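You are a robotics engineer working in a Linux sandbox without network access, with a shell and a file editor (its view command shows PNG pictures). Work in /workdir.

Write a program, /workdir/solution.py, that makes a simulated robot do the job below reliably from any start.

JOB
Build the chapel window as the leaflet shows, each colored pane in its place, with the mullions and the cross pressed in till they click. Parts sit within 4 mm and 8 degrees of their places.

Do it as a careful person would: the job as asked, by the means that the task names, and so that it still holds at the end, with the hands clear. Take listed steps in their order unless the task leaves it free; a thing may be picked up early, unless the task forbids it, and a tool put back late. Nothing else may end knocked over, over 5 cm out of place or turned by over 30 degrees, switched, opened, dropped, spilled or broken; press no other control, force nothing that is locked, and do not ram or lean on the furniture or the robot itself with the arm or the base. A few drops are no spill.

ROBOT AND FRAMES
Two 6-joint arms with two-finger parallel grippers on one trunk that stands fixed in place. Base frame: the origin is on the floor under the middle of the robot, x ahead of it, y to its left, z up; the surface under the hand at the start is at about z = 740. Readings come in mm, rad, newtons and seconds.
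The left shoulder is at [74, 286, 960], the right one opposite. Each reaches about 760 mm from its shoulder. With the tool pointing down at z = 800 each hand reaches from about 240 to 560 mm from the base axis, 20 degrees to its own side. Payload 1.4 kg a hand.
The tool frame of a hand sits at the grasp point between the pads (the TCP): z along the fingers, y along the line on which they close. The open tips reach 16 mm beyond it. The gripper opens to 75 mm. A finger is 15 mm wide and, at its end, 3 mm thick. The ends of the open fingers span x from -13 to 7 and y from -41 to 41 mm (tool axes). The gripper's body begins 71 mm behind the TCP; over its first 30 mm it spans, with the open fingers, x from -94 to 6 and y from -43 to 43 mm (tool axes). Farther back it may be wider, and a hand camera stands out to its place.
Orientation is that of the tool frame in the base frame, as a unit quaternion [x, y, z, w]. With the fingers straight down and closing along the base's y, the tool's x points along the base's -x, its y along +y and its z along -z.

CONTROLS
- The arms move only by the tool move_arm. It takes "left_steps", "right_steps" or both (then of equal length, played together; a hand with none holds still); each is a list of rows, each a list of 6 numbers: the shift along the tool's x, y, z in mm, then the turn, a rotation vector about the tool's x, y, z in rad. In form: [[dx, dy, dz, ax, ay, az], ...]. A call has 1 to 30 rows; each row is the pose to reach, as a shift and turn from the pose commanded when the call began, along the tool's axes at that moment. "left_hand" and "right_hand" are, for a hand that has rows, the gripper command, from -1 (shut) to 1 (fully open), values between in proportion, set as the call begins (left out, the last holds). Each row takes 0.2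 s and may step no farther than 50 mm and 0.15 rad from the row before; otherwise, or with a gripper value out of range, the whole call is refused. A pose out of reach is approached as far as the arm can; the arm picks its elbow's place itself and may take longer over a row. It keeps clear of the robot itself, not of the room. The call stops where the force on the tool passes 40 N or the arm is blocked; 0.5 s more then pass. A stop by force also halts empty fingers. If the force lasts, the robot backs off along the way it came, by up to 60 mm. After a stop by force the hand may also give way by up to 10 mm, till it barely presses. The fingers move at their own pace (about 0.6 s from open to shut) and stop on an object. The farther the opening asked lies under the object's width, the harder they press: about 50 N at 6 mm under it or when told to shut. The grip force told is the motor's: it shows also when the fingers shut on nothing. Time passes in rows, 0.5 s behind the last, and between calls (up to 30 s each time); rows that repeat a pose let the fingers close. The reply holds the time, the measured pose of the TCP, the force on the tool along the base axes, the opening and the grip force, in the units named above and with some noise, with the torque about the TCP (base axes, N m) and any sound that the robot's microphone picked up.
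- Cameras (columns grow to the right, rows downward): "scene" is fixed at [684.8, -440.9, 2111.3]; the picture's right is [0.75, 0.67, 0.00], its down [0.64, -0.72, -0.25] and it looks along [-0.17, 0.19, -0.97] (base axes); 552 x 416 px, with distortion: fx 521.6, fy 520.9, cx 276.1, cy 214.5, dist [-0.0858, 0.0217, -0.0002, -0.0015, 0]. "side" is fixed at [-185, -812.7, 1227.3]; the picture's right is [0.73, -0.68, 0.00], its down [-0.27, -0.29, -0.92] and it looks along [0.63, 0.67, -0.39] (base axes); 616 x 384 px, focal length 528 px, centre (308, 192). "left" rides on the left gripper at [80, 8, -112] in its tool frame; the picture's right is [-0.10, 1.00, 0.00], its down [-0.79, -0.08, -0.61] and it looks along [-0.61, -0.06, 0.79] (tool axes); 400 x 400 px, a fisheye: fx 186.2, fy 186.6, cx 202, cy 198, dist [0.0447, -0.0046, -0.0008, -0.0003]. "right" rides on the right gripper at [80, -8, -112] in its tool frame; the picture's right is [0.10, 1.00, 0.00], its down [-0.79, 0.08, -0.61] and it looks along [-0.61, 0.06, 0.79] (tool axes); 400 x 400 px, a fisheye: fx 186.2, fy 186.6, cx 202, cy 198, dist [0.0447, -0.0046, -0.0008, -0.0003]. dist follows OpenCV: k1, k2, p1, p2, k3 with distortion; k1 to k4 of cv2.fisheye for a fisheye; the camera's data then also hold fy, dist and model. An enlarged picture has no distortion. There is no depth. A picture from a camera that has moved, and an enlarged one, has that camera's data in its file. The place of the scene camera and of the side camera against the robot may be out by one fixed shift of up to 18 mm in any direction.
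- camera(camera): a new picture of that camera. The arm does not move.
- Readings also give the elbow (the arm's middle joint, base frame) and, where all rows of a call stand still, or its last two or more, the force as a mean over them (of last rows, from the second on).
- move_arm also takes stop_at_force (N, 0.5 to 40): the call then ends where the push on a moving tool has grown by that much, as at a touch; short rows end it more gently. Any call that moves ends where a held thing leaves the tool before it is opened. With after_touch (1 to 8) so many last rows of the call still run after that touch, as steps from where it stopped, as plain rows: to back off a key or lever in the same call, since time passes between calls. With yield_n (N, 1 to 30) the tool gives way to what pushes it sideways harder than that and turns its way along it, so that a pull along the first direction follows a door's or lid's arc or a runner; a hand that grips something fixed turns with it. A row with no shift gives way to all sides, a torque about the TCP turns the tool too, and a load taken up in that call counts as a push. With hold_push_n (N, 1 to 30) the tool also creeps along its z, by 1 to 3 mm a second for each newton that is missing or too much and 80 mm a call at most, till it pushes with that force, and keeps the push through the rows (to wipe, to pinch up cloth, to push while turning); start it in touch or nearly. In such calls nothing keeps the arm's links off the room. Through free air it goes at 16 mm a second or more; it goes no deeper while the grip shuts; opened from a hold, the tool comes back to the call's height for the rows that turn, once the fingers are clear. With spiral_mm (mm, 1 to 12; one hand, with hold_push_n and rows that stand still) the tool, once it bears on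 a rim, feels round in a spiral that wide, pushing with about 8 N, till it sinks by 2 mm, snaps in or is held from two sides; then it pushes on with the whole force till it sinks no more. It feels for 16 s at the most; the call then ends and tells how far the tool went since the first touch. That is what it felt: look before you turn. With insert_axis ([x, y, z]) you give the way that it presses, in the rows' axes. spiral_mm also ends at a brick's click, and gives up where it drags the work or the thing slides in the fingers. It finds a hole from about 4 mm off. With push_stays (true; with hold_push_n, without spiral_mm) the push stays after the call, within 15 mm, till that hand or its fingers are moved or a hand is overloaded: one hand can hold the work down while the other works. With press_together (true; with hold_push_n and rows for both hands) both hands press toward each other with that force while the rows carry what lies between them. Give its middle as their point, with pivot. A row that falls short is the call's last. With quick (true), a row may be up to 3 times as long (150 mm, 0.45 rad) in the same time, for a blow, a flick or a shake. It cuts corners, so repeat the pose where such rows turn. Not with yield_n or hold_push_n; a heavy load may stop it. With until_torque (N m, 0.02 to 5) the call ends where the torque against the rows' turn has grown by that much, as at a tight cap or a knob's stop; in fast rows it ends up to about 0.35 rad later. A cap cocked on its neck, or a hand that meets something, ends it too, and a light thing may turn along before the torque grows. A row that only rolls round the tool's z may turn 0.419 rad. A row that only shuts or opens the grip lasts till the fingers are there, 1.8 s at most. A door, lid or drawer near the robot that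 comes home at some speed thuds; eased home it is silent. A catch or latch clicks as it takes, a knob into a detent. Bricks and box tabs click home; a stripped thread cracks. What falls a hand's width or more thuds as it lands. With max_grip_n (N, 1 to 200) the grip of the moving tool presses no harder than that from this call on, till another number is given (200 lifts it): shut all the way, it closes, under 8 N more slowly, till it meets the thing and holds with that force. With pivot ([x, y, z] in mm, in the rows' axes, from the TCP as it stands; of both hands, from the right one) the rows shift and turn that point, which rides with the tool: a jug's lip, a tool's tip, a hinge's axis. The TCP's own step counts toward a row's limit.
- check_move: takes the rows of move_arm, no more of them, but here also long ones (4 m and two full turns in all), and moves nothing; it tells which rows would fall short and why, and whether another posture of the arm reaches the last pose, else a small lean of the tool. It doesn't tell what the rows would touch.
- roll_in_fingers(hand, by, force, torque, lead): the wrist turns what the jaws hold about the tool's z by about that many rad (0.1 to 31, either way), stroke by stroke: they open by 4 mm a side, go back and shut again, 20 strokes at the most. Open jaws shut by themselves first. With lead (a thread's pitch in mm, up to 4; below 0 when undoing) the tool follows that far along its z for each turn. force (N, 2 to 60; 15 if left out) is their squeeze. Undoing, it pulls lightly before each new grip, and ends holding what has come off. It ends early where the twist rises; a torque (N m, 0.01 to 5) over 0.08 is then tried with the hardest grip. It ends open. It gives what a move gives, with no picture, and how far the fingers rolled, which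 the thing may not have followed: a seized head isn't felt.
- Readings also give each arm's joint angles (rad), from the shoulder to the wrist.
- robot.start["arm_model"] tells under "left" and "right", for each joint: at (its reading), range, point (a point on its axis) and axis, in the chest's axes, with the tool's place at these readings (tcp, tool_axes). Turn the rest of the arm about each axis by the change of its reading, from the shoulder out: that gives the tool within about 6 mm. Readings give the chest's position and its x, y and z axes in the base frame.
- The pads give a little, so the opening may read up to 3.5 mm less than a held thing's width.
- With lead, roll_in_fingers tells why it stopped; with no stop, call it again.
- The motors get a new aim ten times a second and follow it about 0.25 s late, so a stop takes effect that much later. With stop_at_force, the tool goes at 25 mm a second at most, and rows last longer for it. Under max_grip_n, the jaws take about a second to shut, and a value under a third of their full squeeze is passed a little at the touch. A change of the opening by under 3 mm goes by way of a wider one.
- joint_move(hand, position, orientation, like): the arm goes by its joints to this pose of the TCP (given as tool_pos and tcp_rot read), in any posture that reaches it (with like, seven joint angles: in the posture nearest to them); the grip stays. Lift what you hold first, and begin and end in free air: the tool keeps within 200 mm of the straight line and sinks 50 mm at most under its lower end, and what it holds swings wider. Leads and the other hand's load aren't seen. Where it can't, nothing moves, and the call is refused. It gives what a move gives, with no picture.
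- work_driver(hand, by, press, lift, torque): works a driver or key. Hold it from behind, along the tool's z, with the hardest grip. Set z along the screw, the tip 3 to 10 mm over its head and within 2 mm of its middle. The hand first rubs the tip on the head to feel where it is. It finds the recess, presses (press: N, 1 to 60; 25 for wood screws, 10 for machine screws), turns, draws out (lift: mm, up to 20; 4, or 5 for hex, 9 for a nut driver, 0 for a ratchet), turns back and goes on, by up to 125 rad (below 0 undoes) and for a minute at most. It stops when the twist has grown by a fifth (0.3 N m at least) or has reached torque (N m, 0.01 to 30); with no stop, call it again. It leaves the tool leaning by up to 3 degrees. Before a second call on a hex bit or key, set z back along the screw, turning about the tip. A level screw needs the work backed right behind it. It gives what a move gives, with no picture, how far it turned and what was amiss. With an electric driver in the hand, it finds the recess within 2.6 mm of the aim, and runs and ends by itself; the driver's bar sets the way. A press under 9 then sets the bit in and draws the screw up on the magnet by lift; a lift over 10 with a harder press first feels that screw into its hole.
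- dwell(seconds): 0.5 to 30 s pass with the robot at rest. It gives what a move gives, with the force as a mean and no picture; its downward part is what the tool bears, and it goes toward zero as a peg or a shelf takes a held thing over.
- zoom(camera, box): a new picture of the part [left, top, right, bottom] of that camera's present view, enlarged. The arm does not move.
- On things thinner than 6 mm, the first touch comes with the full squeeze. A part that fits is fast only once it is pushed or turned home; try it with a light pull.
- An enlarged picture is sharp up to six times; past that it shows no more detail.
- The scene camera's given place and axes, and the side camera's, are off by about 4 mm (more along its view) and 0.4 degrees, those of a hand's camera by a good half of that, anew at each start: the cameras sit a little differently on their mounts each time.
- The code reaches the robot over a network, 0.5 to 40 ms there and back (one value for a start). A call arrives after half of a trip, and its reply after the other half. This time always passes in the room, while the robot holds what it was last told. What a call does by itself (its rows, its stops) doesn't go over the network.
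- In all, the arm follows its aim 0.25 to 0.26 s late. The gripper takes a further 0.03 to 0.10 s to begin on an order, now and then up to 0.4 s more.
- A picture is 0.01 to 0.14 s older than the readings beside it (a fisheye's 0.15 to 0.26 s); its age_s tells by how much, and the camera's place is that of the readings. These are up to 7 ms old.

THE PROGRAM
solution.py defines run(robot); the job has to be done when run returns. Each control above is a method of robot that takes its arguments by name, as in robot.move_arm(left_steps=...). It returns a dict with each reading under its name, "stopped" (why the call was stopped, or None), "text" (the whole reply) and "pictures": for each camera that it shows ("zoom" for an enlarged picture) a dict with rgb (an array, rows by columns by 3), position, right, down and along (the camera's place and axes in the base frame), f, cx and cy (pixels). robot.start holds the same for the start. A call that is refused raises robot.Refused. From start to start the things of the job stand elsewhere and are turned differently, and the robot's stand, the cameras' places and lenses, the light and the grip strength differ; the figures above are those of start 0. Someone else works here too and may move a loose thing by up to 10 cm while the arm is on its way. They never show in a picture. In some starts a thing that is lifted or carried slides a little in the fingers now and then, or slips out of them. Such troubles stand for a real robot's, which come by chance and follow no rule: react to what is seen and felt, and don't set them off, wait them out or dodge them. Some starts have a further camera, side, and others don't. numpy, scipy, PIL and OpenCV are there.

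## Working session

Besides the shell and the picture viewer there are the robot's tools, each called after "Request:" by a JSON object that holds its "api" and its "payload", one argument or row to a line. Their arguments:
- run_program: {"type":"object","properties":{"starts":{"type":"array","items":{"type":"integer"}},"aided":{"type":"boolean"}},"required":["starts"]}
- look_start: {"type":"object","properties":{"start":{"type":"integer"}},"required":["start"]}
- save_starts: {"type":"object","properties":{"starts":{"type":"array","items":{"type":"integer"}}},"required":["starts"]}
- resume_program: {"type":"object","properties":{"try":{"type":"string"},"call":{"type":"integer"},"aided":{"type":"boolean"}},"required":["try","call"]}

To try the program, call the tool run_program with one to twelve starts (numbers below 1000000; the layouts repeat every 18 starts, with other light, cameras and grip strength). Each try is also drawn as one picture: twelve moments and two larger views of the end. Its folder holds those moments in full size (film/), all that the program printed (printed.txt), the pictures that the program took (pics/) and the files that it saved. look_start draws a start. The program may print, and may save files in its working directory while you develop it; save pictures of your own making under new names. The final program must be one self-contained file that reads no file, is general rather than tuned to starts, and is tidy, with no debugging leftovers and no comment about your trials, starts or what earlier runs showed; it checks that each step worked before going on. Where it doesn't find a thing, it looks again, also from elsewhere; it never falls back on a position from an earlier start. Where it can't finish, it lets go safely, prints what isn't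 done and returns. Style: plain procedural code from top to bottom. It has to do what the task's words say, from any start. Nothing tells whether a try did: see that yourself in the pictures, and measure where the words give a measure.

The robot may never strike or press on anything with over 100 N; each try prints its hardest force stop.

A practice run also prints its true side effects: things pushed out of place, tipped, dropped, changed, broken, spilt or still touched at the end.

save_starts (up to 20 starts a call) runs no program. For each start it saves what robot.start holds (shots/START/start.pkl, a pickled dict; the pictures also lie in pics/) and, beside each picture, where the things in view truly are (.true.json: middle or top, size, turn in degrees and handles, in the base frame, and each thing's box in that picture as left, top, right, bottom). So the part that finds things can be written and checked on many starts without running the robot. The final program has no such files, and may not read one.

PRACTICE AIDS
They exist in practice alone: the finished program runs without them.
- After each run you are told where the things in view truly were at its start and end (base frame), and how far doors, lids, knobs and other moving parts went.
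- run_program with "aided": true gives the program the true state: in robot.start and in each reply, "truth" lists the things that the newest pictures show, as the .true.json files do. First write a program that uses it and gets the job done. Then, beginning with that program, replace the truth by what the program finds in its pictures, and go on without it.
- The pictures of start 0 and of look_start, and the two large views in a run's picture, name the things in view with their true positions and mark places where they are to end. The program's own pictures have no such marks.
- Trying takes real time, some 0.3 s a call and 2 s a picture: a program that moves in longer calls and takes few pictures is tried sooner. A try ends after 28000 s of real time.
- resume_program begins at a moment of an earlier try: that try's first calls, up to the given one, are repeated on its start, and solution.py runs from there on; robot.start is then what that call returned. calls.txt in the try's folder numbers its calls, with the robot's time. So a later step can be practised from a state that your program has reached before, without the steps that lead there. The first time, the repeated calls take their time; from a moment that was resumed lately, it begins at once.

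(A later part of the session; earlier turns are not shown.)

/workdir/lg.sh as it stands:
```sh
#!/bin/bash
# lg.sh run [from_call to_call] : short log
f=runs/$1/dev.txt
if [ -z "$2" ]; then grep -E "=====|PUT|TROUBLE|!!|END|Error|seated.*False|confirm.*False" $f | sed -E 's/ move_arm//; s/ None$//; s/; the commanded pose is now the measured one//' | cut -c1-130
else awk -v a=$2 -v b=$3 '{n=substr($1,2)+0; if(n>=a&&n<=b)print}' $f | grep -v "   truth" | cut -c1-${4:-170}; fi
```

Request:
{"api": "run_program", "payload": {
  "starts": [82,78,74,81,75,67,68,72,66,87,70,71],
  "aided": true
}}

```text
start 82: the program ran to its end; ended at 1804 s after 965 calls; force stops 0; side effects: none; picture: runs/036_start82/film.png
truly, at the start (base frame, mm): window plinth middle [501.0, 122.0, 752.0], turned -24.0 degrees; flameless tea light middle [658.0, 465.0, 758.0], turned 74.0 degrees; flameless tea light middle [391.0, 382.0, 758.0], turned -161.0 degrees; green pane middle [517.0, -257.0, 766.0], turned -86.0 degrees; red pane middle [436.0, -113.0, 766.0], turned -86.0 degrees; green pane middle [581.0, -177.0, 766.0], turned -86.0 degrees; blue pane middle [447.0, -262.0, 766.0], turned -86.0 degrees; yellow pane middle [576.0, -102.0, 766.0], turned -86.0 degrees; blue pane middle [506.0, -108.0, 766.0], turned -86.0 degrees; purple pane middle [587.0, -252.0, 766.0], turned -86.0 degrees; white pane middle [511.0, -182.0, 766.0], turned -86.0 degrees; purple pane middle [442.0, -188.0, 766.0], turned -86.0 degrees; window gable middle [308.0, 21.0, 775.0], turned -78.0 degrees; grooved mullion middle [531.0, 468.0, 820.0], turned -84.0 degrees; grooved mullion middle [537.0, 412.0, 820.0], turned -84.0 degrees; grooved mullion middle [542.0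, 356.0, 820.0], turned -84.0 degrees
truly, at the end (base frame, mm): window plinth middle [501.0, 122.0, 752.0], turned -24.0 degrees; flameless tea light middle [559.0, 129.0, 776.0], turned 50.0 degrees; flameless tea light middle [467.0, 170.0, 776.0], turned 176.0 degrees; green pane middle [432.0, 122.0, 784.0], turned -24.0 degrees; red pane middle [490.0, 96.0, 784.0], turned -25.0 degrees; green pane middle [548.0, 71.0, 784.0], turned -24.0 degrees; blue pane middle [548.0, 71.0, 824.0], turned -24.0 degrees; yellow pane middle [490.0, 96.0, 824.0], turned -24.0 degrees; blue pane middle [432.0, 122.0, 824.0], turned -23.0 degrees; purple pane middle [549.0, 70.0, 864.0], turned -24.0 degrees; white pane middle [490.0, 97.0, 864.0], turned -24.0 degrees; purple pane middle [432.0, 122.0, 864.0], turned -24.0 degrees; window gable middle [491.0, 96.0, 921.0], turned -24.0 degrees; grooved mullion middle [578.0, 58.0, 823.0], turned -24.0 degrees; grooved mullion middle [402.0, 135.0, 823.0], turned -24.0 degrees; grooved mullion middle [461.0, 109.0, 823.0], turned -24.0 degrees
Given up: no hand can take a cross to its place
Not in place: cross

start 78: the program ran to its end; ended at 1791 s after 882 calls; force stops 0; side effects: none; picture: runs/036_start78/film.png
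truly, at the start (base frame, mm): window plinth middle [548.0, 161.0, 752.0], turned -91.0 degrees; flameless tea light middle [388.0, 329.0, 758.0], turned 70.0 degrees; flameless tea light middle [678.0, 419.0, 758.0], turned 106.0 degrees; green pane middle [522.0, -287.0, 766.0], turned -88.0 degrees; red pane middle [447.0, -139.0, 766.0], turned -88.0 degrees; green pane middle [590.0, -210.0, 766.0], turned -88.0 degrees; blue pane middle [452.0, -289.0, 766.0], turned -88.0 degrees; yellow pane middle [587.0, -135.0, 766.0], turned -88.0 degrees; blue pane middle [517.0, -137.0, 766.0], turned -88.0 degrees; purple pane middle [592.0, -285.0, 766.0], turned -88.0 degrees; white pane middle [520.0, -212.0, 766.0], turned -88.0 degrees; purple pane middle [450.0, -214.0, 766.0], turned -88.0 degrees; window gable middle [413.0, 153.0, 775.0], turned -107.0 degrees; grooved mullion middle [603.0, 502.0, 820.0], turned -97.0 degrees; grooved mullion middle [596.0, 446.0, 820.0], turned -97.0 degrees; grooved mullion middle [588.0, 391.0, 820.0], turned -97.0 degrees
truly, at the end (base frame, mm): window plinth middle [548.0, 162.0, 752.0], turned -92.0 degrees; flameless tea light middle [578.0, 211.0, 776.0], turned 29.0 degrees; green pane middle [522.0, 227.0, 784.0], turned -92.0 degrees; red pane middle [519.0, 162.0, 784.0], turned -92.0 degrees; green pane middle [518.0, 99.0, 784.0], turned -91.0 degrees; blue pane middle [518.0, 99.0, 824.0], turned 88.0 degrees; yellow pane middle [520.0, 162.0, 824.0], turned -91.0 degrees; blue pane middle [521.0, 226.0, 824.0], turned -91.0 degrees; purple pane middle [518.0, 99.0, 864.0], turned 89.0 degrees; white pane middle [519.0, 162.0, 864.0], turned -92.0 degrees; purple pane middle [521.0, 227.0, 864.0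], turned 89.0 degrees; window gable middle [520.0, 162.0, 921.0], turned -92.0 degrees; grooved mullion middle [522.0, 258.0, 823.0], turned -92.0 degrees; grooved mullion middle [517.0, 66.0, 823.0], turned 88.0 degrees; grooved mullion middle [521.0, 194.0, 823.0], turned 89.0 degrees; grooved mullion middle [519.0, 130.0, 823.0], turned -92.0 degrees

start 74: the program ran to its end; ended at 1251 s after 662 calls; force stops 0; side effects: none; picture: runs/036_start74/film.png
truly, at the start (base frame, mm): window plinth middle [467.0, 19.0, 752.0], turned -95.0 degrees; flameless tea light middle [444.0, 393.0, 758.0], turned 16.0 degrees; flameless tea light middle [326.0, 401.0, 758.0], turned -99.0 degrees; green pane middle [465.0, -346.0, 766.0], turned -87.0 degrees; red pane middle [386.0, -201.0, 766.0], turned -87.0 degrees; green pane middle [530.0, -267.0, 766.0], turned -87.0 degrees; blue pane middle [395.0, -350.0, 766.0], turned -87.0 degrees; yellow pane middle [526.0, -192.0, 766.0], turned -87.0 degrees; blue pane middle [456.0, -196.0, 766.0], turned -87.0 degrees; purple pane middle [535.0, -342.0, 766.0], turned -87.0 degrees; white pane middle [460.0, -271.0, 766.0], turned -87.0 degrees; purple pane middle [390.0, -275.0, 766.0], turned -87.0 degrees; window gable middle [614.0, -1.0, 775.0], turned 80.0 degrees; grooved mullion middle [591.0, 352.0, 820.0], turned -82.0 degrees; grooved mullion middle [599.0, 297.0, 820.0], turned -82.0 degrees; grooved mullion middle [607.0, 241.0, 820.0], turned -82.0 degrees
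truly, at the end (base frame, mm): window plinth middle [467.0, 19.0, 752.0], turned -95.0 degrees; flameless tea light middle [500.0, 65.0, 776.0], turned -79.0 degrees; green pane middle [433.0, -42.0, 784.0], turned -95.0 degrees; red pane middle [439.0, 22.0, 784.0], turned -95.0 degrees; green pane middle [445.0, 85.0, 784.0], turned -96.0 degrees; blue pane middle [433.0, -42.0, 824.0], turned -95.0 degrees; yellow pane middle [439.0, 21.0, 824.0], turned -95.0 degrees; blue pane middle [444.0, 85.0, 824.0], turned -95.0 degrees; purple pane middle [433.0, -42.0, 864.0], turned -95.0 degrees; white pane middle [439.0, 20.0, 864.0], turned -95.0 degrees; purple pane middle [445.0, 85.0, 864.0], turned -95.0 degrees; window gable middle [439.0, 22.0, 921.0], turned 85.0 degrees; grooved mullion middle [447.0, 117.0, 823.0], turned -95.0 degrees; grooved mullion middle [442.0, 53.0, 823.0], turned -95.0 degrees; grooved mullion middle [436.0, -11.0, 823.0], turned -95.0 degrees; grooved mullion middle [430.0, -75.0, 823.0], turned -95.0 degrees

start 81: the program ran to its end; ended at 1553 s after 807 calls; force stops 0; side effects: none; picture: runs/036_start81/film.png
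truly, at the start (base frame, mm): window plinth middle [463.0, 4.0, 752.0], turned 96.0 degrees; flameless tea light middle [341.0, 385.0, 758.0], turned -79.0 degrees; flameless tea light middle [538.0, 305.0, 758.0], turned 66.0 degrees; green pane middle [289.0, -372.0, 766.0], turned -92.0 degrees; red pane middle [226.0, -219.0, 766.0], turned -92.0 degrees; green pane middle [362.0, -300.0, 766.0], turned -92.0 degrees; blue pane middle [219.0, -369.0, 766.0], turned -92.0 degrees; yellow pane middle [365.0, -225.0, 766.0], turned -92.0 degrees; blue pane middle [295.0, -222.0, 766.0], turned -92.0 degrees; purple pane middle [359.0, -375.0, 766.0], turned -92.0 degrees; white pane middle [292.0, -297.0, 766.0], turned -92.0 degrees; purple pane middle [222.0, -294.0, 766.0], turned -92.0 degrees; window gable middle [274.0, -36.0, 775.0], turned -91.0 degrees; grooved mullion middle [451.0, 372.0, 820.0], turned -87.0 degrees; grooved mullion middle [454.0, 316.0, 820.0], turned -87.0 degrees; grooved mullion middle [456.0, 260.0, 820.0], turned -87.0 degrees
truly, at the end (base frame, mm): window plinth middle [463.0, 4.0, 752.0], turned 96.0 degrees; flameless tea light middle [437.0, -48.0, 776.0], turned -146.0 degrees; flameless tea light middle [428.0, 52.0, 776.0], turned 162.0 degrees; green pane middle [484.0, 71.0, 784.0], turned -84.0 degrees; red pane middle [491.0, 8.0, 784.0], turned -84.0 degrees; green pane middle [497.0, -57.0, 784.0], turned -84.0 degrees; blue pane middle [484.0, 72.0, 824.0], turned -84.0 degrees; yellow pane middle [491.0, 7.0, 824.0], turned -85.0 degrees; blue pane middle [498.0, -56.0, 824.0], turned -84.0 degrees; purple pane middle [497.0, -57.0, 864.0], turned -84.0 degrees; white pane middle [490.0, 7.0, 864.0],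 turned 96.0 degrees; purple pane middle [484.0, 72.0, 864.0], turned -84.0 degrees; window gable middle [491.0, 8.0, 921.0], turned -84.0 degrees; grooved mullion middle [481.0, 103.0, 823.0], turned -84.0 degrees; grooved mullion middle [488.0, 39.0, 823.0], turned -84.0 degrees; grooved mullion middle [494.0, -25.0, 823.0], turned -84.0 degrees

start 75: the program ran to its end; ended at 1765 s after 869 calls; force stops 0; side effects: none; picture: runs/036_start75/film.png
truly, at the start (base frame, mm): window plinth middle [521.0, 147.0, 752.0], turned -91.0 degrees; flameless tea light middle [461.0, 605.0, 758.0], turned -124.0 degrees; flameless tea light middle [509.0, 505.0, 758.0], turned -60.0 degrees; green pane middle [503.0, -261.0, 766.0], turned -80.0 degrees; red pane middle [408.0, -125.0, 766.0], turned -80.0 degrees; green pane middle [559.0, -175.0, 766.0], turned -80.0 degrees; blue pane middle [435.0, -273.0, 766.0], turned -80.0 degrees; yellow pane middle [546.0, -101.0, 766.0], turned -80.0 degrees; blue pane middle [477.0, -113.0, 766.0], turned -80.0 degrees; purple pane middle [572.0, -249.0, 766.0], turned -80.0 degrees; white pane middle [490.0, -187.0, 766.0], turned -80.0 degrees; purple pane middle [421.0, -199.0, 766.0], turned -80.0 degrees; window gable middle [375.0, 142.0, 775.0], turned 76.0 degrees; grooved mullion middle [615.0, 512.0, 820.0], turned -93.0 degrees; grooved mullion middle [611.0, 456.0, 820.0], turned -93.0 degrees; grooved mullion middle [608.0, 400.0, 820.0], turned -93.0 degrees
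truly, at the end (base frame, mm): window plinth middle [519.0, 148.0, 752.0], turned -91.0 degrees; flameless tea light middle [549.0, 97.0, 776.0], turned -142.0 degrees; flameless tea light middle [549.0, 198.0, 776.0], turned -119.0 degrees; green pane middle [490.0, 84.0, 784.0], turned -91.0 degrees; red pane middle [491.0, 148.0, 784.0], turned -91.0 degrees; green pane middle [492.0, 212.0, 784.0], turned 89.0 degrees; blue pane middle [490.0, 84.0, 824.0], turned -92.0 degrees; yellow pane middle [491.0, 148.0, 824.0], turned 89.0 degrees; blue pane middle [492.0, 212.0, 824.0], turned -91.0 degrees; purple pane middle [492.0, 212.0, 864.0], turned -90.0 degrees; white pane middle [492.0, 149.0, 864.0], turned 89.0 degrees; purple pane middle [490.0, 85.0, 864.0], turned -91.0 degrees; window gable middle [491.0, 149.0, 921.0], turned -91.0 degrees; grooved mullion middle [490.0, 52.0, 823.0], turned -90.0 degrees; grooved mullion middle [491.0, 116.0, 823.0], turned -91.0 degrees; grooved mullion middle [492.0, 180.0, 823.0], turned -91.0 degrees

start 67: the program ran to its end; ended at 1211 s after 639 calls; force stops 0; side effects: none; picture: runs/036_start67/film.png
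truly, at the start (base frame, mm): window plinth middle [445.0, -85.0, 752.0], turned -97.0 degrees; flameless tea light middle [306.0, 355.0, 758.0], turned 176.0 degrees; flameless tea light middle [534.0, 132.0, 758.0], turned 175.0 degrees; green pane middle [334.0, -485.0, 766.0], turned -115.0 degrees; red pane middle [335.0, -319.0, 766.0], turned -115.0 degrees; green pane middle [430.0, -447.0, 766.0], turned -115.0 degrees; blue pane middle [271.0, -455.0, 766.0], turned -115.0 degrees; yellow pane middle [461.0, -379.0, 766.0], turned -115.0 degrees; blue pane middle [398.0, -349.0, 766.0], turned -115.0 degrees; purple pane middle [398.0, -514.0, 766.0], turned -115.0 degrees; white pane middle [366.0, -417.0, 766.0], turned -115.0 degrees; purple pane middle [303.0, -387.0, 766.0], turned -115.0 degrees; window gable middle [263.0, -104.0, 775.0], turned 51.0 degrees; grooved mullion middle [423.0, 277.0, 820.0], turned -79.0 degrees; grooved mullion middle [433.0, 222.0, 820.0], turned -79.0 degrees; grooved mullion middle [444.0, 167.0, 820.0], turned -79.0 degrees
truly, at the end (base frame, mm): window plinth middle [445.0, -86.0, 752.0], turned -97.0 degrees; flameless tea light middle [481.0, -40.0, 776.0], turned 82.0 degrees; flameless tea light middle [470.0, -139.0, 776.0], turned -139.0 degrees; green pane middle [426.0, -18.0, 784.0], turned -97.0 degrees; red pane middle [417.0, -83.0, 784.0], turned -97.0 degrees; green pane middle [410.0, -146.0, 784.0], turned -97.0 degrees; blue pane middle [410.0, -146.0, 824.0], turned 83.0 degrees; yellow pane middle [417.0, -82.0, 824.0], turned -97.0 degrees; blue pane middle [425.0, -19.0, 824.0], turned -97.0 degrees; purple pane middle [425.0, -19.0, 864.0], turned -96.0 degrees; white pane middle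 [417.0, -83.0, 864.0], turned -97.0 degrees; purple pane middle [410.0, -147.0, 864.0], turned -97.0 degrees; window gable middle [418.0, -83.0, 921.0], turned -97.0 degrees; grooved mullion middle [406.0, -178.0, 823.0], turned -97.0 degrees; grooved mullion middle [414.0, -114.0, 823.0], turned -97.0 degrees; grooved mullion middle [421.0, -51.0, 823.0], turned -97.0 degrees

start 68: the program ran to its end; ended at 2294 s after 879 calls; force stops 0; side effects: none; picture: runs/036_start68/film.png
truly, at the start (base frame, mm): window plinth middle [463.0, -16.0, 752.0], turned 99.0 degrees; flameless tea light middle [300.0, 85.0, 758.0], turned 170.0 degrees; flameless tea light middle [567.0, 275.0, 758.0], turned 22.0 degrees; green pane middle [471.0, -430.0, 766.0], turned -77.0 degrees; red pane middle [369.0, -299.0, 766.0], turned -77.0 degrees; green pane middle [522.0, -341.0, 766.0], turned -77.0 degrees; blue pane middle [403.0, -446.0, 766.0], turned -77.0 degrees; yellow pane middle [505.0, -268.0, 766.0], turned -77.0 degrees; blue pane middle [437.0, -284.0, 766.0], turned -77.0 degrees; purple pane middle [539.0, -414.0, 766.0], turned -77.0 degrees; white pane middle [454.0, -357.0, 766.0], turned -77.0 degrees; purple pane middle [386.0, -373.0, 766.0], turned -77.0 degrees; window gable middle [279.0, -129.0, 775.0], turned 78.0 degrees; grooved mullion middle [487.0, 348.0, 820.0], turned -88.0 degrees; grooved mullion middle [488.0, 292.0, 820.0], turned -88.0 degrees; grooved mullion middle [490.0, 236.0, 820.0], turned -88.0 degrees
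truly, at the end (base frame, mm): window plinth middle [463.0, -16.0, 752.0], turned 99.0 degrees; flameless tea light middle [442.0, -69.0, 776.0], turned -90.0 degrees; flameless tea light middle [425.0, 29.0, 776.0], turned 121.0 degrees; green pane middle [501.0, -74.0, 784.0], turned -80.0 degrees; red pane middle [491.0, -11.0, 784.0], turned -81.0 degrees; green pane middle [480.0, 52.0, 784.0], turned -80.0 degrees; blue pane middle [569.0, -22.0, 742.0], turned -97.0 degrees; yellow pane middle [490.0, -12.0, 824.0], turned -80.0 degrees; blue pane middle [501.0, -74.0, 824.0], turned -81.0 degrees; purple pane middle [539.0, -414.0, 766.0], turned -77.0 degrees; white pane middle [454.0, -357.0, 766.0], turned -77.0 degrees; purple pane middle [386.0, -372.0, 766.0], turned -77.0 degrees; window gable middle [279.0, -129.0, 775.0], turned 78.0 degrees; grooved mullion middle [475.0, 83.0, 823.0], turned -80.0 degrees; grooved mullion middle [485.0, 20.0, 823.0], turned -80.0 degrees; grooved mullion middle [496.0, -43.0, 823.0], turned -81.0 degrees
Given up: pane 7 was not found
Not in place: blue pane, purple pane, white pane, purple pane, gable, cross

start 72: the program ran to its end; ended at 1192 s after 644 calls; force stops 0; side effects: none; picture: runs/036_start72/film.png
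truly, at the start (base frame, mm): window plinth middle [483.0, -50.0, 752.0], turned -91.0 degrees; flameless tea light middle [377.0, -8.0, 758.0], turned 123.0 degrees; flameless tea light middle [332.0, 138.0, 758.0], turned -82.0 degrees; green pane middle [354.0, -466.0, 766.0], turned -89.0 degrees; red pane middle [280.0, -317.0, 766.0], turned -89.0 degrees; green pane middle [422.0, -389.0, 766.0], turned -89.0 degrees; blue pane middle [284.0, -467.0, 766.0], turned -89.0 degrees; yellow pane middle [420.0, -314.0, 766.0], turned -89.0 degrees; blue pane middle [350.0, -316.0, 766.0], turned -89.0 degrees; purple pane middle [424.0, -464.0, 766.0], turned -89.0 degrees; white pane middle [352.0, -391.0, 766.0], turned -89.0 degrees; purple pane middle [282.0, -392.0, 766.0], turned -89.0 degrees; window gable middle [287.0, -115.0, 775.0], turned 79.0 degrees; grooved mullion middle [592.0, 304.0, 820.0], turned -107.0 degrees; grooved mullion middle [575.0, 250.0, 820.0], turned -107.0 degrees; grooved mullion middle [558.0, 197.0, 820.0], turned -107.0 degrees
truly, at the end (base frame, mm): window plinth middle [482.0, -50.0, 752.0], turned -91.0 degrees; flameless tea light middle [511.0, -101.0, 776.0], turned 80.0 degrees; flameless tea light middle [513.0, 0.0, 776.0], turned -86.0 degrees; green pane middle [452.0, -112.0, 784.0], turned -91.0 degrees; red pane middle [454.0, -50.0, 784.0], turned 88.0 degrees; green pane middle [455.0, 15.0, 784.0], turned -92.0 degrees; blue pane middle [455.0, 15.0, 824.0], turned -91.0 degrees; yellow pane middle [454.0, -48.0, 824.0], turned -91.0 degrees; blue pane middle [453.0, -113.0, 824.0], turned -91.0 degrees; purple pane middle [455.0, 16.0, 864.0], turned -91.0 degrees; white pane middle [454.0, -48.0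, 864.0], turned -91.0 degrees; purple pane middle [453.0, -112.0, 864.0], turned 89.0 degrees; window gable middle [454.0, -48.0, 921.0], turned 89.0 degrees; grooved mullion middle [452.0, -145.0, 823.0], turned -91.0 degrees; grooved mullion middle [453.0, -81.0, 823.0], turned -91.0 degrees; grooved mullion middle [455.0, -17.0, 823.0], turned -91.0 degrees

start 66: the program ran to its end; ended at 1605 s after 807 calls; force stops 0; side effects: none; picture: runs/036_start66/film.png
truly, at the start (base frame, mm): window plinth middle [497.0, 96.0, 752.0], turned -93.0 degrees; flameless tea light middle [452.0, 547.0, 758.0], turned -36.0 degrees; flameless tea light middle [269.0, 125.0, 758.0], turned -177.0 degrees; green pane middle [448.0, -325.0, 766.0], turned -77.0 degrees; red pane middle [346.0, -194.0, 766.0], turned -77.0 degrees; green pane middle [499.0, -236.0, 766.0], turned -77.0 degrees; blue pane middle [380.0, -340.0, 766.0], turned -77.0 degrees; yellow pane middle [483.0, -163.0, 766.0], turned -77.0 degrees; blue pane middle [414.0, -179.0, 766.0], turned -77.0 degrees; purple pane middle [516.0, -309.0, 766.0], turned -77.0 degrees; white pane middle [431.0, -252.0, 766.0], turned -77.0 degrees; purple pane middle [363.0, -267.0, 766.0], turned -77.0 degrees; window gable middle [386.0, 25.0, 775.0], turned -95.0 degrees; grooved mullion middle [563.0, 452.0, 820.0], turned -89.0 degrees; grooved mullion middle [563.0, 396.0, 820.0], turned -89.0 degrees; grooved mullion middle [564.0, 340.0, 820.0], turned -89.0 degrees
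truly, at the end (base frame, mm): window plinth middle [495.0, 97.0, 752.0], turned -93.0 degrees; flameless tea light middle [522.0, 45.0, 776.0], turned -67.0 degrees; flameless tea light middle [528.0, 145.0, 776.0], turned -119.0 degrees; green pane middle [464.0, 34.0, 784.0], turned -93.0 degrees; red pane middle [467.0, 98.0, 784.0], turned -94.0 degrees; green pane middle [471.0, 162.0, 784.0], turned 86.0 degrees; blue pane middle [464.0, 34.0, 824.0], turned -94.0 degrees; yellow pane middle [467.0, 98.0, 824.0], turned 86.0 degrees; blue pane middle [471.0, 163.0, 824.0], turned 86.0 degrees; purple pane middle [471.0, 163.0, 864.0], turned 86.0 degrees; white pane middle [467.0, 98.0, 864.0], turned -93.0 degrees; purple pane middle [463.0, 35.0, 864.0], turned -93.0 degrees; window gable middle [467.0, 99.0, 921.0], turned -93.0 degrees; grooved mullion middle [461.0, 3.0, 823.0], turned -94.0 degrees; grooved mullion middle [465.0, 66.0, 823.0], turned -93.0 degrees; grooved mullion middle [469.0, 130.0, 823.0], turned -92.0 degrees

start 87: the program ran to its end; ended at 1448 s after 725 calls; force stops 0; side effects: none; picture: runs/036_start87/film.png
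truly, at the start (base frame, mm): window plinth middle [468.0, 40.0, 752.0], turned 1.0 degrees; flameless tea light middle [386.0, 164.0, 758.0], turned -77.0 degrees; flameless tea light middle [451.0, 304.0, 758.0], turned -77.0 degrees; green pane middle [377.0, -414.0, 766.0], turned -89.0 degrees; red pane middle [305.0, -265.0, 766.0], turned -89.0 degrees; green pane middle [446.0, -338.0, 766.0], turned -89.0 degrees; blue pane middle [307.0, -415.0, 766.0], turned -89.0 degrees; yellow pane middle [445.0, -263.0, 766.0], turned -89.0 degrees; blue pane middle [375.0, -264.0, 766.0], turned -89.0 degrees; purple pane middle [447.0, -413.0, 766.0], turned -89.0 degrees; white pane middle [376.0, -339.0, 766.0], turned -89.0 degrees; purple pane middle [306.0, -340.0, 766.0], turned -89.0 degrees; window gable middle [278.0, -88.0, 775.0], turned 82.0 degrees; grooved mullion middle [591.0, 331.0, 820.0], turned -108.0 degrees; grooved mullion middle [574.0, 278.0, 820.0], turned -108.0 degrees; grooved mullion middle [556.0, 225.0, 820.0], turned -108.0 degrees
truly, at the end (base frame, mm): window plinth middle [471.0, 39.0, 752.0], turned 1.0 degrees; flameless tea light middle [420.0, 69.0, 776.0], turned -79.0 degrees; flameless tea light middle [520.0, 70.0, 776.0], turned -168.0 degrees; green pane middle [408.0, 11.0, 784.0], turned 1.0 degrees; red pane middle [471.0, 12.0, 784.0], turned -179.0 degrees; green pane middle [536.0, 12.0, 784.0], turned 1.0 degrees; blue pane middle [536.0, 12.0, 824.0], turned 0.0 degrees; yellow pane middle [471.0, 11.0, 824.0], turned 1.0 degrees; blue pane middle [407.0, 10.0, 824.0], turned 1.0 degrees; purple pane middle [408.0, 10.0, 864.0], turned 1.0 degrees; white pane middle [471.0, 11.0, 864.0], turned 1.0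 degrees; purple pane middle [535.0, 12.0, 864.0], turned 1.0 degrees; window gable middle [472.0, 11.0, 921.0], turned -179.0 degrees; grooved mullion middle [567.0, 13.0, 823.0], turned -179.0 degrees; grooved mullion middle [503.0, 12.0, 823.0], turned -178.0 degrees; grooved mullion middle [439.0, 11.0, 823.0], turned -179.0 degrees

start 70: the program ran to its end; ended at 1811 s after 894 calls; force stops 0; side effects: none; picture: runs/036_start70/film.png
truly, at the start (base frame, mm): window plinth middle [491.0, 28.0, 752.0], turned -88.0 degrees; flameless tea light middle [372.0, 170.0, 758.0], turned -169.0 degrees; flameless tea light middle [344.0, 357.0, 758.0], turned -39.0 degrees; green pane middle [438.0, -362.0, 766.0], turned -96.0 degrees; red pane middle [384.0, -206.0, 766.0], turned -96.0 degrees; green pane middle [516.0, -295.0, 766.0], turned -96.0 degrees; blue pane middle [369.0, -355.0, 766.0], turned -96.0 degrees; yellow pane middle [523.0, -220.0, 766.0], turned -96.0 degrees; blue pane middle [453.0, -213.0, 766.0], turned -96.0 degrees; purple pane middle [508.0, -369.0, 766.0], turned -96.0 degrees; white pane middle [446.0, -288.0, 766.0], turned -96.0 degrees; purple pane middle [376.0, -281.0, 766.0], turned -96.0 degrees; window gable middle [338.0, 2.0, 775.0], turned -61.0 degrees; grooved mullion middle [540.0, 404.0, 820.0], turned -93.0 degrees; grooved mullion middle [537.0, 348.0, 820.0], turned -93.0 degrees; grooved mullion middle [534.0, 292.0, 820.0], turned -93.0 degrees
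truly, at the end (base frame, mm): window plinth middle [490.0, 25.0, 752.0], turned -87.0 degrees; flameless tea light middle [517.0, 77.0, 776.0], turned 105.0 degrees; flameless tea light middle [522.0, -23.0, 776.0], turned -167.0 degrees; green pane middle [459.0, 88.0, 784.0], turned -87.0 degrees; red pane middle [462.0, 24.0, 784.0], turned -87.0 degrees; green pane middle [465.0, -39.0, 784.0], turned -88.0 degrees; blue pane middle [465.0, -40.0, 824.0], turned -87.0 degrees; yellow pane middle [462.0, 25.0, 824.0], turned -87.0 degrees; blue pane middle [459.0, 88.0, 824.0], turned -87.0 degrees; purple pane middle [465.0, -39.0, 864.0], turned -87.0 degrees; white pane middle [462.0, 25.0, 864.0], turned -87.0 degrees; purple pane middle [459.0, 87.0, 864.0], turned -87.0 degrees; window gable middle [462.0, 24.0, 921.0], turned -87.0 degrees; grooved mullion middle [466.0, -72.0, 823.0], turned -88.0 degrees; grooved mullion middle [463.0, -8.0, 823.0], turned -88.0 degrees; grooved mullion middle [460.0, 56.0, 823.0], turned -87.0 degrees

start 71: the program ran to its end; ended at 1167 s after 629 calls; force stops 0; side effects: none; picture: runs/036_start71/film.png
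truly, at the start (base frame, mm): window plinth middle [473.0, -41.0, 752.0], turned -86.0 degrees; flameless tea light middle [278.0, 327.0, 758.0], turned -13.0 degrees; flameless tea light middle [470.0, 210.0, 758.0], turned 51.0 degrees; green pane middle [424.0, -404.0, 766.0], turned -71.0 degrees; red pane middle [308.0, -286.0, 766.0], turned -71.0 degrees; green pane middle [465.0, -310.0, 766.0], turned -71.0 degrees; blue pane middle [358.0, -427.0, 766.0], turned -71.0 degrees; yellow pane middle [440.0, -239.0, 766.0], turned -71.0 degrees; blue pane middle [374.0, -263.0, 766.0], turned -71.0 degrees; purple pane middle [490.0, -381.0, 766.0], turned -71.0 degrees; white pane middle [399.0, -333.0, 766.0], turned -71.0 degrees; purple pane middle [333.0, -357.0, 766.0], turned -71.0 degrees; window gable middle [290.0, 26.0, 775.0], turned -112.0 degrees; grooved mullion middle [602.0, 377.0, 820.0], turned -107.0 degrees; grooved mullion middle [586.0, 324.0, 820.0], turned -107.0 degrees; grooved mullion middle [569.0, 270.0, 820.0], turned -107.0 degrees
truly, at the end (base frame, mm): window plinth middle [472.0, -41.0, 752.0], turned -86.0 degrees; flameless tea light middle [498.0, 12.0, 776.0], turned -119.0 degrees; flameless tea light middle [506.0, -89.0, 776.0], turned -48.0 degrees; green pane middle [440.0, 21.0, 784.0], turned -87.0 degrees; red pane middle [444.0, -42.0, 784.0], turned 94.0 degrees; green pane middle [449.0, -107.0, 784.0], turned -86.0 degrees; blue pane middle [449.0, -106.0, 824.0], turned -86.0 degrees; yellow pane middle [445.0, -43.0, 824.0], turned -86.0 degrees; blue pane middle [440.0, 22.0, 824.0], turned -86.0 degrees; white pane middle [444.0, -43.0, 864.0], turned -86.0 degrees; purple pane middle [449.0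, -107.0, 864.0], turned -87.0 degrees; window gable middle [445.0, -42.0, 921.0], turned -86.0 degrees; grooved mullion middle [451.0, -138.0, 823.0], turned -86.0 degrees; grooved mullion middle [447.0, -75.0, 823.0], turned -86.0 degrees; grooved mullion middle [442.0, -11.0, 823.0], turned -86.0 degrees; grooved mullion middle [438.0, 53.0, 823.0], turned -86.0 degrees
```

```bash
cd /workdir; grep -h END runs/036_*/dev.txt | cut -c1-200; for d in runs/036_*; do echo $d $(grep -c TROUBLE $d/dev.txt); done; cat lg2.sh
```

```text
[807 2168s] END latched 5 filled 17 t 1604.8
[639 1693s] END latched 5 filled 17 t 1211.1
[879 2689s] END latched 4 filled 11 t 2294.1
[894 2540s] END latched 5 filled 17 t 1810.9
[629 1636s] END latched 5 filled 17 t 1167.2
[644 1595s] END latched 5 filled 17 t 1192.0
[662 1686s] END latched 5 filled 17 t 1250.8
[869 2402s] END latched 5 filled 17 t 1764.7
[882 2411s] END latched 5 filled 17 t 1790.7
[807 2138s] END latched 5 filled 17 t 1553.3
[965 2798s] END latched 4 filled 16 t 1804.1
[725 2048s] END latched 5 filled 17 t 1447.9
runs/036_start66 1
runs/036_start67 0
runs/036_start68 10
runs/036_start70 1
runs/036_start71 0
runs/036_start72 0
runs/036_start74 1
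runs/036_start75 1
runs/036_start78 1
runs/036_start81 0
runs/036_start82 12
runs/036_start87 1
#!/bin/bash
for s in "$@"; do echo "--- $s"; ./lg.sh $s | sed -E 's/ cost .*//; s/ -> plinth//; s/===== //; s/PUT .* latched/L/; s/ [a-z]+ pane//; s/ mullion (left|right)/ \1/; s/ light (left|right)/ \1/; s/ tilt /\//' | awk '{printf "%s%s", $0, (/ L -?[0-9]|TROUBLE|END/?"\n":" ; ")}' | sed -E 's/\[([0-9]+) [0-9]+s\] +/[\1] /g' | cut -c1-330; done
```

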